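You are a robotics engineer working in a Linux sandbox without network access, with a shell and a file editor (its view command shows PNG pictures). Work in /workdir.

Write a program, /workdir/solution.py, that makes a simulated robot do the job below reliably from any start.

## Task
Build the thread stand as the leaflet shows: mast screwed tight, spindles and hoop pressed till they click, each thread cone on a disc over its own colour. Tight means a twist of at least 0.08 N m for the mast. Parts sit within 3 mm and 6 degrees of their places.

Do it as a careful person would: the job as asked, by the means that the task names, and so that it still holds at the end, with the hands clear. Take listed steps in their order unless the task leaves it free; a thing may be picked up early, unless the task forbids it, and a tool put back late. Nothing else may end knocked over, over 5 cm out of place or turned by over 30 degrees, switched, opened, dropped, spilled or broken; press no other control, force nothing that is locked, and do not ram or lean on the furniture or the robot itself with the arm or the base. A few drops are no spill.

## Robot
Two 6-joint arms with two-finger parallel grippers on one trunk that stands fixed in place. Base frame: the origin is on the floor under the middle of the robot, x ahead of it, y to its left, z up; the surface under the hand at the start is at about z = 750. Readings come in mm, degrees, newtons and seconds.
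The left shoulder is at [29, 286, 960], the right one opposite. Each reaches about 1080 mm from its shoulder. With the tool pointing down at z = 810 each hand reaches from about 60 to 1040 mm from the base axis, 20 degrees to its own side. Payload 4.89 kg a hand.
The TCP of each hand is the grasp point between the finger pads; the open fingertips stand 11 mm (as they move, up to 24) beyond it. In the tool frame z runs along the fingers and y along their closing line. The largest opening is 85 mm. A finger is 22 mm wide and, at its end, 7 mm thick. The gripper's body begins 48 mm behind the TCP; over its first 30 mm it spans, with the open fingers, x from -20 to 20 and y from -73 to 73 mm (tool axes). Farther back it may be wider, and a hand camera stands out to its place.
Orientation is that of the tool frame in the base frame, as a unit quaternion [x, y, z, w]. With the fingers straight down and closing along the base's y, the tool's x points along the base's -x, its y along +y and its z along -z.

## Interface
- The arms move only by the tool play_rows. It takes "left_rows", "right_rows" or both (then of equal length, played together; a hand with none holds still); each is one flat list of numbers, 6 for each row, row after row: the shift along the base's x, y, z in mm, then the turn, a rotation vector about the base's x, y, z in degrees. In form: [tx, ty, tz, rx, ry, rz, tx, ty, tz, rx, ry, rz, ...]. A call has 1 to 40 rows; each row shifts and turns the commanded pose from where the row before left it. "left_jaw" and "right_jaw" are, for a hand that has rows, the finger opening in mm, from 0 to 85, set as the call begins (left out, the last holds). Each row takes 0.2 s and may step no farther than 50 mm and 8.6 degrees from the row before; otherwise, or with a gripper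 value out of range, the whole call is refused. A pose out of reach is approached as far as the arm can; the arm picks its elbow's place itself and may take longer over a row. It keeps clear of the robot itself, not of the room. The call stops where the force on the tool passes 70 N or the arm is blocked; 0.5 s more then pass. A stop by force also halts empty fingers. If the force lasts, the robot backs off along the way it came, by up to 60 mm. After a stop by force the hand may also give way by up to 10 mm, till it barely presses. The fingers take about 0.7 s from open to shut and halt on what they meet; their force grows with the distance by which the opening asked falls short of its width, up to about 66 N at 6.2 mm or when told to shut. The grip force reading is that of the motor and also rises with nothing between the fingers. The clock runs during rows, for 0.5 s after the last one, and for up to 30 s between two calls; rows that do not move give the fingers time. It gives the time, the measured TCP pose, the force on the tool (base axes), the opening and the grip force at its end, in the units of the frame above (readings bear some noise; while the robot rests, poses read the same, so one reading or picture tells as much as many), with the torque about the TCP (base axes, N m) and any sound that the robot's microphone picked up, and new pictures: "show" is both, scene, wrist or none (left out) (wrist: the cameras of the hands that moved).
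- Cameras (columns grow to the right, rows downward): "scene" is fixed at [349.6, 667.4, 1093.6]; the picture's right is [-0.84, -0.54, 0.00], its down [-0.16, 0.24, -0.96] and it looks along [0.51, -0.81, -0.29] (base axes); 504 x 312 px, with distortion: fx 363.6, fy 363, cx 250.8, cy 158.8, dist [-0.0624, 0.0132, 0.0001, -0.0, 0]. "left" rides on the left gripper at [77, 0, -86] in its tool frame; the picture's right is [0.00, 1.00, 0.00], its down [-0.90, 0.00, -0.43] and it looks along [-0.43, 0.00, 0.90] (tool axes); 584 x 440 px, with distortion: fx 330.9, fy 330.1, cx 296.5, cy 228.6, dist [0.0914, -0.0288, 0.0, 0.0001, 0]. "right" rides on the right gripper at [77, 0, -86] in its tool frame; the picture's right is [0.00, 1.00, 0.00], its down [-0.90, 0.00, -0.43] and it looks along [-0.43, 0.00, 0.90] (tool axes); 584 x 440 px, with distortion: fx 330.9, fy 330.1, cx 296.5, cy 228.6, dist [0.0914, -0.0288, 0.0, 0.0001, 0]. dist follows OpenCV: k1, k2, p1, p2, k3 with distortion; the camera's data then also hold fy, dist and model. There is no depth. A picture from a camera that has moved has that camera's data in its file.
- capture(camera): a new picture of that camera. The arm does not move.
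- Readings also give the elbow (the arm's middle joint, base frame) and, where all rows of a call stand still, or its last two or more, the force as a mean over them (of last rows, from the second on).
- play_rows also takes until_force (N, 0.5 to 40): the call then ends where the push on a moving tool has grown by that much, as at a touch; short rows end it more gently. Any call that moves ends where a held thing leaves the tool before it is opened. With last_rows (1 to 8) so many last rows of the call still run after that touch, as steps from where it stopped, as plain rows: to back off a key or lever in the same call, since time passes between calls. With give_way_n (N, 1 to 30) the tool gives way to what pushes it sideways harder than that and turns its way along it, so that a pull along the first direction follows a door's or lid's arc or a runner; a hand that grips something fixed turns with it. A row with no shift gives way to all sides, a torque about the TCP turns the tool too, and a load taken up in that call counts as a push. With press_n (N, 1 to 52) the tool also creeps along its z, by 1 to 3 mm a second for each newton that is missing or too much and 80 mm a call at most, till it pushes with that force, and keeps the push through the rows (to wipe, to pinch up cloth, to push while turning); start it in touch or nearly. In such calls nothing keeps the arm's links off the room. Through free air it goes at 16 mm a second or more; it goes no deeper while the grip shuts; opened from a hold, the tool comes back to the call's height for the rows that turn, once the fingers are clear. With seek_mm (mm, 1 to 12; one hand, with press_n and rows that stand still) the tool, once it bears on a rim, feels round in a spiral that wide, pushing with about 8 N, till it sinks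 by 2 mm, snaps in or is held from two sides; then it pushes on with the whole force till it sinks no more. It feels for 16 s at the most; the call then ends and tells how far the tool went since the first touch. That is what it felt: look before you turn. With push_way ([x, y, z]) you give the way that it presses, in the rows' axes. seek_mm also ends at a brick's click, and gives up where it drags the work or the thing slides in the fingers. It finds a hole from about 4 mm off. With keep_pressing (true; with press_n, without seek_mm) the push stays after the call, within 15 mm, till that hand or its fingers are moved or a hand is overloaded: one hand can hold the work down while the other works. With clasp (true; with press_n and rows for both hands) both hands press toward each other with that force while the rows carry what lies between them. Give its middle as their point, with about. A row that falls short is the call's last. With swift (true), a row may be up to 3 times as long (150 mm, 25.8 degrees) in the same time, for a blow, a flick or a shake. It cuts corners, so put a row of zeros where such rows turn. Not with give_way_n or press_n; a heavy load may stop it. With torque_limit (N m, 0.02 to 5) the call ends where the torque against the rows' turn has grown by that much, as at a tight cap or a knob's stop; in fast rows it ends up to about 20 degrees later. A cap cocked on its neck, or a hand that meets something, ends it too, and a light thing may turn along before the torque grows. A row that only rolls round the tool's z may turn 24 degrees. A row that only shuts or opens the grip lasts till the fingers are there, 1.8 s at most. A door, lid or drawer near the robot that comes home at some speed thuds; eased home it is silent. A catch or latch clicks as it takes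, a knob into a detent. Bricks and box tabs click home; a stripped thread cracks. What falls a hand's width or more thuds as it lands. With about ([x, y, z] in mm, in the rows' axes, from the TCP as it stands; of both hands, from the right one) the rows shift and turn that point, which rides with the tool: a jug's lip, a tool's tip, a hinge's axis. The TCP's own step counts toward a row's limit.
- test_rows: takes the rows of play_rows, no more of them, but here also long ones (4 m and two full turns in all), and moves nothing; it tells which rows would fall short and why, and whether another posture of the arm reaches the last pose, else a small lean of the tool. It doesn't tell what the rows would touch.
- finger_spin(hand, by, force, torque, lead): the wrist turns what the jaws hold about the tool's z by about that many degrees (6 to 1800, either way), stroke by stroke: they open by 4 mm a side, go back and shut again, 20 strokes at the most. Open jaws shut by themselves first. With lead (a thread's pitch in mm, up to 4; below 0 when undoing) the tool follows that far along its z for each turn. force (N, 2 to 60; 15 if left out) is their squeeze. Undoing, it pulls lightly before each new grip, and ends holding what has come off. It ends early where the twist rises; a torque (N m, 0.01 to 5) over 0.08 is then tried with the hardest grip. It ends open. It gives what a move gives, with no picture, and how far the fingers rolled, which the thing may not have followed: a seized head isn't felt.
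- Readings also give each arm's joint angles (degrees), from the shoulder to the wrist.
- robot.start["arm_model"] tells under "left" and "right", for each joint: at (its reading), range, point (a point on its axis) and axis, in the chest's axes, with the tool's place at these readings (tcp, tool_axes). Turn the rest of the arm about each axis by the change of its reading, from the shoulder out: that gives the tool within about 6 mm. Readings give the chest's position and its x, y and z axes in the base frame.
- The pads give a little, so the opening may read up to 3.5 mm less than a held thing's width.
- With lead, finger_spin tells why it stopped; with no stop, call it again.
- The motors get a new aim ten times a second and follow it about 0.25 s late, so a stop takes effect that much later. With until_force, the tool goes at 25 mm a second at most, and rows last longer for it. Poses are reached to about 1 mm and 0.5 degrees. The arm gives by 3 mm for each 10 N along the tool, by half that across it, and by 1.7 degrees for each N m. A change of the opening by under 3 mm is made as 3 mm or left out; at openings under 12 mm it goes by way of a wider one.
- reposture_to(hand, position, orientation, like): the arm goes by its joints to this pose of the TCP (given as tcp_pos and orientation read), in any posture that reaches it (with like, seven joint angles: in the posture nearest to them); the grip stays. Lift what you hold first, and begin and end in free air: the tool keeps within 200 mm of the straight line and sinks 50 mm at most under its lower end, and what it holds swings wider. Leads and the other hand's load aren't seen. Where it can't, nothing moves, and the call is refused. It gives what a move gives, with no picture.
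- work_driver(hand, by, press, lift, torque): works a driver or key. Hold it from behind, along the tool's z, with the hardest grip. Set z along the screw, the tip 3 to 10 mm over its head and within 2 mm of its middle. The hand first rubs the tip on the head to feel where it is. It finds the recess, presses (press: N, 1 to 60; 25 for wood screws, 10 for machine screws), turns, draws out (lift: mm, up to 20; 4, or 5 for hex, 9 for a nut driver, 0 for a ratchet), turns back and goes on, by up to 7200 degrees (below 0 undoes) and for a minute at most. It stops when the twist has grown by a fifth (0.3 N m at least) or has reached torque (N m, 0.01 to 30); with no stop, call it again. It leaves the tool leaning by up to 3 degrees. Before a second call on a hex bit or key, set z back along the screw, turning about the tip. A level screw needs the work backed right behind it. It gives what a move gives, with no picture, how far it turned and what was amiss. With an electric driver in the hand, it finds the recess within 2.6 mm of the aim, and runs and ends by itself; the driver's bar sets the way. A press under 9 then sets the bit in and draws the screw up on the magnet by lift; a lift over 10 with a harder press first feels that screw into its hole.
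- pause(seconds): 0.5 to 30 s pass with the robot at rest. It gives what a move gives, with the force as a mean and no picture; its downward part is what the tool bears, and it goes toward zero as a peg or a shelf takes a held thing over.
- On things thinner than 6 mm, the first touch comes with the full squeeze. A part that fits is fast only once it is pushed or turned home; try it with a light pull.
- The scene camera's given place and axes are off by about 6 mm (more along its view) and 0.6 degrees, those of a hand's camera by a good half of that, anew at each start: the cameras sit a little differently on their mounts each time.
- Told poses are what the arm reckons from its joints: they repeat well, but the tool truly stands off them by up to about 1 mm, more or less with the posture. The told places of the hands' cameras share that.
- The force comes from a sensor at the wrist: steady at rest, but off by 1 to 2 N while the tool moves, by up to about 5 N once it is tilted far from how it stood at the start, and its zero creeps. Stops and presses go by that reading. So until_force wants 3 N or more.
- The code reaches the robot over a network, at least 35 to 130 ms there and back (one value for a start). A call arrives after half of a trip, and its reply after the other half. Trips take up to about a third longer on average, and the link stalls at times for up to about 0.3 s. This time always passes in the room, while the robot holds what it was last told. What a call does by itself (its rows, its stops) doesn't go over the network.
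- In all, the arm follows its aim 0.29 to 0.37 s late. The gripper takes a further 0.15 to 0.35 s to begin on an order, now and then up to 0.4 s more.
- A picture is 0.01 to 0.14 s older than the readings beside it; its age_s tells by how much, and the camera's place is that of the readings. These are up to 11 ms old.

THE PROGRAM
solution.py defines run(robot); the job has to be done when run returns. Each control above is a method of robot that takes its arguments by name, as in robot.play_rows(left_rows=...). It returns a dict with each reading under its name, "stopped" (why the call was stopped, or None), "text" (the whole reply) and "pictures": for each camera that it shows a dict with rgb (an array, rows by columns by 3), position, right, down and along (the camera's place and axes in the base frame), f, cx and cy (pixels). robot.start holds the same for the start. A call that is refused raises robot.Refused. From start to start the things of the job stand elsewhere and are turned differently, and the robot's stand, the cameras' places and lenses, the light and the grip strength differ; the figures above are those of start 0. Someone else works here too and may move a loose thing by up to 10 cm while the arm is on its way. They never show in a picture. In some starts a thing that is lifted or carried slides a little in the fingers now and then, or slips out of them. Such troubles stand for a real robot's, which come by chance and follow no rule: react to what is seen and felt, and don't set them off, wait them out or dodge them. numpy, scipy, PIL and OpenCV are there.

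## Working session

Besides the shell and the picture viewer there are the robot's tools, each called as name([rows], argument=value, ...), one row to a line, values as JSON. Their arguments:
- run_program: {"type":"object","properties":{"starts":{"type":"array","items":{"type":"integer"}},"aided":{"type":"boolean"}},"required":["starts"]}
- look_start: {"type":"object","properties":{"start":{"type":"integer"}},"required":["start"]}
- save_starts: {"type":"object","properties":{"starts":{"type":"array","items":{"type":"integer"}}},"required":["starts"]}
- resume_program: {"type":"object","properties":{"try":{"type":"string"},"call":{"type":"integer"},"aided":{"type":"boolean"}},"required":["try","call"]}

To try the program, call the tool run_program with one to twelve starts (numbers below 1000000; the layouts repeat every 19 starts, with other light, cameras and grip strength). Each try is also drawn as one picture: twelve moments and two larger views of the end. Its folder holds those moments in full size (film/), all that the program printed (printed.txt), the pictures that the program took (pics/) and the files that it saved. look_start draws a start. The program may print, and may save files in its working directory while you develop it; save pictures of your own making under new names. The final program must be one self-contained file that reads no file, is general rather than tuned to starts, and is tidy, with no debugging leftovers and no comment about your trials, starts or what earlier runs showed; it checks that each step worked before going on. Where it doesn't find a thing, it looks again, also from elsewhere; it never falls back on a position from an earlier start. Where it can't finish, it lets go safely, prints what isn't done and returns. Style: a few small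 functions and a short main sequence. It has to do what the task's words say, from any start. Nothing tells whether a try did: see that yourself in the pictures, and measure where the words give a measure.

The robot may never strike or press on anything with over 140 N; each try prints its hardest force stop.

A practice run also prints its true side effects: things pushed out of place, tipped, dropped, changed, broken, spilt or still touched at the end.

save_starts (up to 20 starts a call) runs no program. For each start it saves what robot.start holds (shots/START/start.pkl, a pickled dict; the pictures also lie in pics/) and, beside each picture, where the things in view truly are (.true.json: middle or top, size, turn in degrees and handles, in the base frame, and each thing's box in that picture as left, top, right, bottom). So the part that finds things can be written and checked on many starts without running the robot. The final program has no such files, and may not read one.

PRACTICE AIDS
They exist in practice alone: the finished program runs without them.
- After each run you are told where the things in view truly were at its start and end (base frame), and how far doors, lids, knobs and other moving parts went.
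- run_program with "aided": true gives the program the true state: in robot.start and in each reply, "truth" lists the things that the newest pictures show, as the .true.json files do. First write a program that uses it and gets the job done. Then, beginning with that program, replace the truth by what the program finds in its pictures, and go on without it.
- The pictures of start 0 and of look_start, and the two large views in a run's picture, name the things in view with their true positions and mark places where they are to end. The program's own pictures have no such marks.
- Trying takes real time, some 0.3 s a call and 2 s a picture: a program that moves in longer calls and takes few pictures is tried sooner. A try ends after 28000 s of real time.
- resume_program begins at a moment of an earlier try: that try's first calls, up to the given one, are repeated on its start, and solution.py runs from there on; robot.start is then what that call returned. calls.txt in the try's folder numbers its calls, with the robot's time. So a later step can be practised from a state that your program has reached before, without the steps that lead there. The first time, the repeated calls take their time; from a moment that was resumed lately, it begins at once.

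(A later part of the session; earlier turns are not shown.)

run_program(starts=[68,69,72,74,75,77], aided=true)

```text
start 68: the program ran to its end; ended at 1155 s after 380 calls; force stops 0; side effects: none; picture: runs/019_start68/film.png
truly, at the start (base frame, mm): thread stand base middle [770.0, 20.0, 768.0], turned -88.0 degrees; cone disc middle [600.0, 332.0, 763.0], turned -90.0 degrees; purple thread cone middle [827.0, 264.0, 792.0], turned -90.0 degrees; cone disc middle [600.0, 264.0, 763.0], turned -90.0 degrees; yellow thread cone middle [755.0, 332.0, 792.0], turned -90.0 degrees; cone disc middle [601.0, 196.0, 763.0], turned -90.0 degrees; green thread cone middle [825.0, 186.0, 792.0], turned 7.0 degrees; cone disc middle [669.0, 350.0, 763.0], turned 96.0 degrees; cream thread cone middle [756.0, 196.0, 792.0], turned -90.0 degrees; cone disc middle [672.0, 264.0, 763.0], turned -90.0 degrees; red thread cone middle [827.0, 332.0, 792.0], turned -90.0 degrees; cone disc middle [698.0, 201.0, 763.0], turned 169.0 degrees; blue thread cone middle [738.0, 266.0, 792.0], turned 136.0 degrees; spindle middle [731.0, -147.0, 813.0], turned -91.0 degrees; spindle middle [730.0, -197.0, 813.0], turned -91.0 degrees; spindle middle [729.0, -247.0, 813.0], turned -91.0 degrees
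truly, at the end (base frame, mm): thread stand base middle [733.0, 19.0, 768.0], turned -87.0 degrees; cone disc middle [600.0, 332.0, 763.0], turned -90.0 degrees; purple thread cone middle [827.0, 264.0, 792.0], turned -90.0 degrees; cone disc middle [600.0, 264.0, 763.0], turned -90.0 degrees; yellow thread cone middle [755.0, 332.0, 792.0], turned -90.0 degrees; cone disc middle [601.0, 196.0, 763.0], turned -90.0 degrees; green thread cone middle [825.0, 186.0, 792.0], turned 7.0 degrees; cone disc middle [669.0, 350.0, 763.0], turned 96.0 degrees; cream thread cone middle [756.0, 196.0, 792.0], turned -90.0 degrees; cone disc middle [672.0, 264.0, 763.0], turned -90.0 degrees; red thread cone middle [827.0, 332.0, 792.0], turned -90.0 degrees; cone disc middle [698.0, 201.0, 763.0], turned 169.0 degrees; blue thread cone middle [738.0, 266.0, 792.0], turned 136.0 degrees; spindle middle [737.0, -44.0, 817.0], turned 18.0 degrees; spindle middle [787.0, 54.0, 817.0], turned -146.0 degrees; spindle middle [790.0, -9.0, 817.0], turned -107.0 degrees
t253 Trouble: the mast slipped out of the fingers.
t722 Trouble: the spindle slipped out of the fingers.
t783 Trouble: the fingers did not get hold of the spindle.
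t920 Trouble: the spindle slipped out of the fingers.
t1146 The stand is built.

start 69: the program ran to its end; ended at 1254 s after 451 calls; force stops 0; side effects: none; picture: runs/019_start69/film.png
truly, at the start (base frame, mm): thread stand base middle [631.0, 12.0, 768.0], turned -81.0 degrees; cone disc middle [555.0, 362.0, 763.0], turned -7.0 degrees; purple thread cone middle [774.0, 263.0, 792.0], turned -91.0 degrees; cone disc middle [547.0, 269.0, 763.0], turned -91.0 degrees; yellow thread cone middle [704.0, 333.0, 792.0], turned -91.0 degrees; cone disc middle [545.0, 201.0, 763.0], turned -91.0 degrees; green thread cone middle [802.0, 190.0, 792.0], turned 9.0 degrees; cone disc middle [621.0, 335.0, 763.0], turned -91.0 degrees; cream thread cone middle [700.0, 197.0, 792.0], turned -91.0 degrees; cone disc middle [619.0, 267.0, 763.0], turned -91.0 degrees; red thread cone middle [776.0, 331.0, 792.0], turned -91.0 degrees; cone disc middle [617.0, 199.0, 763.0], turned -91.0 degrees; blue thread cone middle [702.0, 265.0, 792.0], turned -91.0 degrees; spindle middle [665.0, -150.0, 813.0], turned -90.0 degrees; spindle middle [665.0, -200.0, 813.0], turned -90.0 degrees; spindle middle [665.0, -250.0, 813.0], turned -90.0 degrees
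truly, at the end (base frame, mm): thread stand base middle [631.0, 12.0, 768.0], turned -81.0 degrees; cone disc middle [555.0, 362.0, 763.0], turned -7.0 degrees; purple thread cone middle [774.0, 263.0, 792.0], turned -91.0 degrees; cone disc middle [547.0, 269.0, 763.0], turned -91.0 degrees; yellow thread cone middle [704.0, 333.0, 792.0], turned -91.0 degrees; cone disc middle [545.0, 201.0, 763.0], turned -91.0 degrees; green thread cone middle [802.0, 190.0, 792.0], turned 9.0 degrees; cone disc middle [621.0, 335.0, 763.0], turned -91.0 degrees; cream thread cone middle [700.0, 197.0, 792.0], turned -91.0 degrees; cone disc middle [619.0, 267.0, 763.0], turned -91.0 degrees; red thread cone middle [776.0, 331.0, 792.0], turned -91.0 degrees; cone disc middle [617.0, 199.0, 763.0], turned -91.0 degrees; blue thread cone middle [702.0, 265.0, 792.0], turned -91.0 degrees; spindle middle [620.0, 75.0, 817.0], turned -175.0 degrees; spindle middle [691.0, -11.0, 817.0], turned -111.0 degrees; spindle middle [681.0, 53.0, 817.0], turned 162.0 degrees
t229 Trouble: the mast slipped out of the fingers.
t647 Trouble: the spindle slipped out of the fingers.
t748 Trouble: the spindle slipped out of the fingers.
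t799 Trouble: the spindle is not where it was.
t1147 Trouble: the spindle does not click.
t1244 The stand is built.

start 72: the program ran to its end; ended at 955 s after 311 calls; force stops 0; side effects: none; picture: runs/019_start72/film.png
truly, at the start (base frame, mm): thread stand base middle [773.0, 76.0, 768.0], turned 1.0 degrees; cone disc middle [711.0, 364.0, 763.0], turned 103.0 degrees; purple thread cone middle [927.0, 301.0, 792.0], turned -91.0 degrees; cone disc middle [700.0, 306.0, 763.0], turned -91.0 degrees; yellow thread cone middle [857.0, 370.0, 792.0], turned -91.0 degrees; cone disc middle [699.0, 238.0, 763.0], turned -91.0 degrees; green thread cone middle [926.0, 233.0, 792.0], turned -91.0 degrees; cone disc middle [774.0, 372.0, 763.0], turned -91.0 degrees; cream thread cone middle [854.0, 234.0, 792.0], turned -91.0 degrees; cone disc middle [772.0, 304.0, 763.0], turned -91.0 degrees; red thread cone middle [929.0, 369.0, 792.0], turned -91.0 degrees; cone disc middle [771.0, 236.0, 763.0], turned -91.0 degrees; blue thread cone middle [855.0, 302.0, 792.0], turned -91.0 degrees; spindle middle [815.0, -100.0, 813.0], turned -90.0 degrees; spindle middle [815.0, -150.0, 813.0], turned -90.0 degrees; spindle middle [815.0, -200.0, 813.0], turned -90.0 degrees
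truly, at the end (base frame, mm): thread stand base middle [707.0, 56.0, 768.0], turned 3.0 degrees; cone disc middle [711.0, 364.0, 763.0], turned 103.0 degrees; purple thread cone middle [927.0, 301.0, 792.0], turned -91.0 degrees; cone disc middle [700.0, 306.0, 763.0], turned -91.0 degrees; yellow thread cone middle [857.0, 370.0, 792.0], turned -91.0 degrees; cone disc middle [699.0, 238.0, 763.0], turned -91.0 degrees; green thread cone middle [926.0, 233.0, 792.0], turned -91.0 degrees; cone disc middle [774.0, 372.0, 763.0], turned -91.0 degrees; cream thread cone middle [854.0, 234.0, 792.0], turned -91.0 degrees; cone disc middle [772.0, 304.0, 763.0], turned -91.0 degrees; red thread cone middle [929.0, 369.0, 792.0], turned -91.0 degrees; cone disc middle [771.0, 236.0, 763.0], turned -91.0 degrees; blue thread cone middle [855.0, 302.0, 792.0], turned -91.0 degrees; spindle middle [736.0, 112.0, 817.0], turned -79.0 degrees; spindle middle [771.0, 59.0, 817.0], turned -6.0 degrees; spindle middle [672.0, 109.0, 817.0], turned 173.0 degrees
t284 Trouble: the mast slipped out of the fingers.
t655 Trouble: the spindle slipped out of the fingers.
t803 Trouble: the spindle slipped out of the fingers.
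t946 The stand is built.

start 74: the program ran to its end; ended at 886 s after 318 calls; force stops 0; side effects: none; picture: runs/019_start74/film.png
truly, at the start (base frame, mm): thread stand base middle [772.0, -83.0, 768.0], turned -89.0 degrees; cone disc middle [602.0, 224.0, 763.0], turned -91.0 degrees; purple thread cone middle [827.0, 150.0, 792.0], turned -91.0 degrees; cone disc middle [601.0, 156.0, 763.0], turned -91.0 degrees; yellow thread cone middle [757.0, 220.0, 792.0], turned -91.0 degrees; cone disc middle [599.0, 88.0, 763.0], turned -91.0 degrees; green thread cone middle [826.0, 83.0, 792.0], turned -91.0 degrees; cone disc middle [683.0, 215.0, 763.0], turned 3.0 degrees; cream thread cone middle [754.0, 84.0, 792.0], turned -91.0 degrees; cone disc middle [672.0, 154.0, 763.0], turned -91.0 degrees; red thread cone middle [858.0, 217.0, 792.0], turned 52.0 degrees; cone disc middle [664.0, 78.0, 763.0], turned 44.0 degrees; blue thread cone middle [755.0, 152.0, 792.0], turned -91.0 degrees; spindle middle [712.0, -243.0, 813.0], turned -88.0 degrees; spindle middle [714.0, -293.0, 813.0], turned -88.0 degrees; spindle middle [717.0, -343.0, 813.0], turned -88.0 degrees
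truly, at the end (base frame, mm): thread stand base middle [687.0, -81.0, 768.0], turned -94.0 degrees; cone disc middle [602.0, 224.0, 763.0], turned -91.0 degrees; purple thread cone middle [827.0, 150.0, 792.0], turned -91.0 degrees; cone disc middle [601.0, 156.0, 763.0], turned -91.0 degrees; yellow thread cone middle [757.0, 220.0, 792.0], turned -91.0 degrees; cone disc middle [599.0, 88.0, 763.0], turned -91.0 degrees; green thread cone middle [826.0, 83.0, 792.0], turned -91.0 degrees; cone disc middle [683.0, 215.0, 763.0], turned 3.0 degrees; cream thread cone middle [754.0, 84.0, 792.0], turned -91.0 degrees; cone disc middle [672.0, 154.0, 763.0], turned -91.0 degrees; red thread cone middle [858.0, 217.0, 792.0], turned 52.0 degrees; cone disc middle [664.0, 78.0, 763.0], turned 44.0 degrees; blue thread cone middle [755.0, 152.0, 792.0], turned -91.0 degrees; spindle middle [741.0, -116.0, 817.0], turned -34.0 degrees; spindle middle [745.0, -53.0, 817.0], turned -145.0 degrees; spindle middle [692.0, -18.0, 817.0], turned -145.0 degrees
t253 Trouble: the right hand did not get to its place: the held thing left the tool.
t642 Trouble: the spindle is not where it was.
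t764 Trouble: the spindle slipped out of the fingers.
t823 Trouble: the spindle slipped out of the fingers.
t877 The stand is built.

start 75: the program ran to its end; ended at 1389 s after 463 calls; force stops 0; side effects: none; picture: runs/019_start75/film.png
truly, at the start (base frame, mm): thread stand base middle [818.0, 71.0, 768.0], turned -92.0 degrees; cone disc middle [628.0, 404.0, 762.0], turned 127.0 degrees; purple thread cone middle [877.0, 300.0, 792.0], turned -90.0 degrees; cone disc middle [650.0, 300.0, 763.0], turned -90.0 degrees; yellow thread cone middle [805.0, 368.0, 792.0], turned -90.0 degrees; cone disc middle [650.0, 232.0, 763.0], turned -90.0 degrees; green thread cone middle [908.0, 213.0, 792.0], turned 0.0 degrees; cone disc middle [711.0, 394.0, 763.0], turned 65.0 degrees; cream thread cone middle [805.0, 232.0, 792.0], turned -90.0 degrees; cone disc middle [722.0, 300.0, 763.0], turned -90.0 degrees; red thread cone middle [894.0, 389.0, 792.0], turned -138.0 degrees; cone disc middle [722.0, 232.0, 763.0], turned -90.0 degrees; blue thread cone middle [783.0, 300.0, 792.0], turned -24.0 degrees; spindle middle [793.0, -102.0, 813.0], turned -91.0 degrees; spindle middle [792.0, -152.0, 813.0], turned -91.0 degrees; spindle middle [791.0, -202.0, 813.0], turned -91.0 degrees
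truly, at the end (base frame, mm): thread stand base middle [698.0, 66.0, 768.0], turned -87.0 degrees; cone disc middle [628.0, 404.0, 762.0], turned 127.0 degrees; purple thread cone middle [877.0, 300.0, 792.0], turned -90.0 degrees; cone disc middle [650.0, 300.0, 763.0], turned -90.0 degrees; yellow thread cone middle [805.0, 368.0, 792.0], turned -90.0 degrees; cone disc middle [650.0, 232.0, 763.0], turned -90.0 degrees; green thread cone middle [908.0, 213.0, 792.0], turned 0.0 degrees; cone disc middle [711.0, 394.0, 763.0], turned 65.0 degrees; cream thread cone middle [805.0, 232.0, 792.0], turned -90.0 degrees; cone disc middle [722.0, 300.0, 763.0], turned -90.0 degrees; red thread cone middle [894.0, 389.0, 792.0], turned -138.0 degrees; cone disc middle [722.0, 232.0, 763.0], turned -90.0 degrees; blue thread cone middle [783.0, 300.0, 792.0], turned -24.0 degrees; spindle middle [794.0, -102.0, 813.0], turned -91.0 degrees; spindle middle [716.0, 29.0, 771.0], turned 177.0 degrees; spindle middle [728.0, 143.0, 770.0], turned 4.0 degrees
t253 Trouble: the mast slipped out of the fingers.
t631 Trouble: the spindle slipped out of the fingers.
t702 Trouble: the spindle slipped out of the fingers.
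t752 Trouble: the spindle is not where it was.
t882 Trouble: the spindle slipped out of the fingers.
t945 Trouble: the spindle is not where it was.
t991 Trouble: the spindle is not where it was.
t1203 Trouble: the fingers did not get hold of the spindle.
t1380 Trouble: the spindle is not where it was.
t1380 Not mounted: spindle, spindle, spindle, spindle, spindle, spindle.

start 77: the program ran to its end; ended at 1072 s after 366 calls; force stops 0; side effects: none; picture: runs/019_start77/film.png
truly, at the start (base frame, mm): thread stand base middle [718.0, 33.0, 768.0], turned -91.0 degrees; cone disc middle [547.0, 325.0, 763.0], turned -90.0 degrees; purple thread cone middle [756.0, 258.0, 792.0], turned 3.0 degrees; cone disc middle [546.0, 257.0, 763.0], turned -90.0 degrees; yellow thread cone middle [689.0, 343.0, 792.0], turned -72.0 degrees; cone disc middle [546.0, 189.0, 763.0], turned -90.0 degrees; green thread cone middle [773.0, 188.0, 792.0], turned -90.0 degrees; cone disc middle [619.0, 325.0, 763.0], turned -90.0 degrees; cream thread cone middle [701.0, 189.0, 792.0], turned -90.0 degrees; cone disc middle [618.0, 257.0, 763.0], turned -90.0 degrees; red thread cone middle [774.0, 324.0, 792.0], turned -90.0 degrees; cone disc middle [618.0, 189.0, 763.0], turned -90.0 degrees; blue thread cone middle [682.0, 277.0, 792.0], turned -113.0 degrees; spindle middle [661.0, -150.0, 813.0], turned -90.0 degrees; spindle middle [661.0, -200.0, 813.0], turned -90.0 degrees; spindle middle [661.0, -250.0, 813.0], turned -90.0 degrees
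truly, at the end (base frame, mm): thread stand base middle [719.0, 35.0, 768.0], turned -92.0 degrees; cone disc middle [547.0, 325.0, 763.0], turned -90.0 degrees; purple thread cone middle [756.0, 258.0, 792.0], turned 3.0 degrees; cone disc middle [546.0, 257.0, 763.0], turned -90.0 degrees; yellow thread cone middle [689.0, 343.0, 792.0], turned -72.0 degrees; cone disc middle [546.0, 189.0, 763.0], turned -90.0 degrees; green thread cone middle [773.0, 188.0, 792.0], turned -90.0 degrees; cone disc middle [619.0, 325.0, 763.0], turned -90.0 degrees; cream thread cone middle [701.0, 189.0, 792.0], turned -90.0 degrees; cone disc middle [618.0, 257.0, 763.0], turned -90.0 degrees; red thread cone middle [774.0, 324.0, 792.0], turned -90.0 degrees; cone disc middle [618.0, 189.0, 763.0], turned -90.0 degrees; blue thread cone middle [682.0, 277.0, 792.0], turned -113.0 degrees; spindle middle [776.0, 65.0, 817.0], turned -65.0 degrees; spindle middle [665.0, 70.0, 817.0], turned -73.0 degrees; spindle middle [721.0, 99.0, 817.0], turned -3.0 degrees
t229 Trouble: the right hand did not get to its place: the held thing left the tool.
t481 Trouble: the spindle has slid in the fingers.
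t519 Trouble: the spindle is not where it was.
t593 Trouble: the right hand did not get to its place: the held thing left the tool.
t615 Trouble: the spindle slipped out of the fingers.
t700 Trouble: the hand met something on its way to the spindle.
t1062 The stand is built.
```

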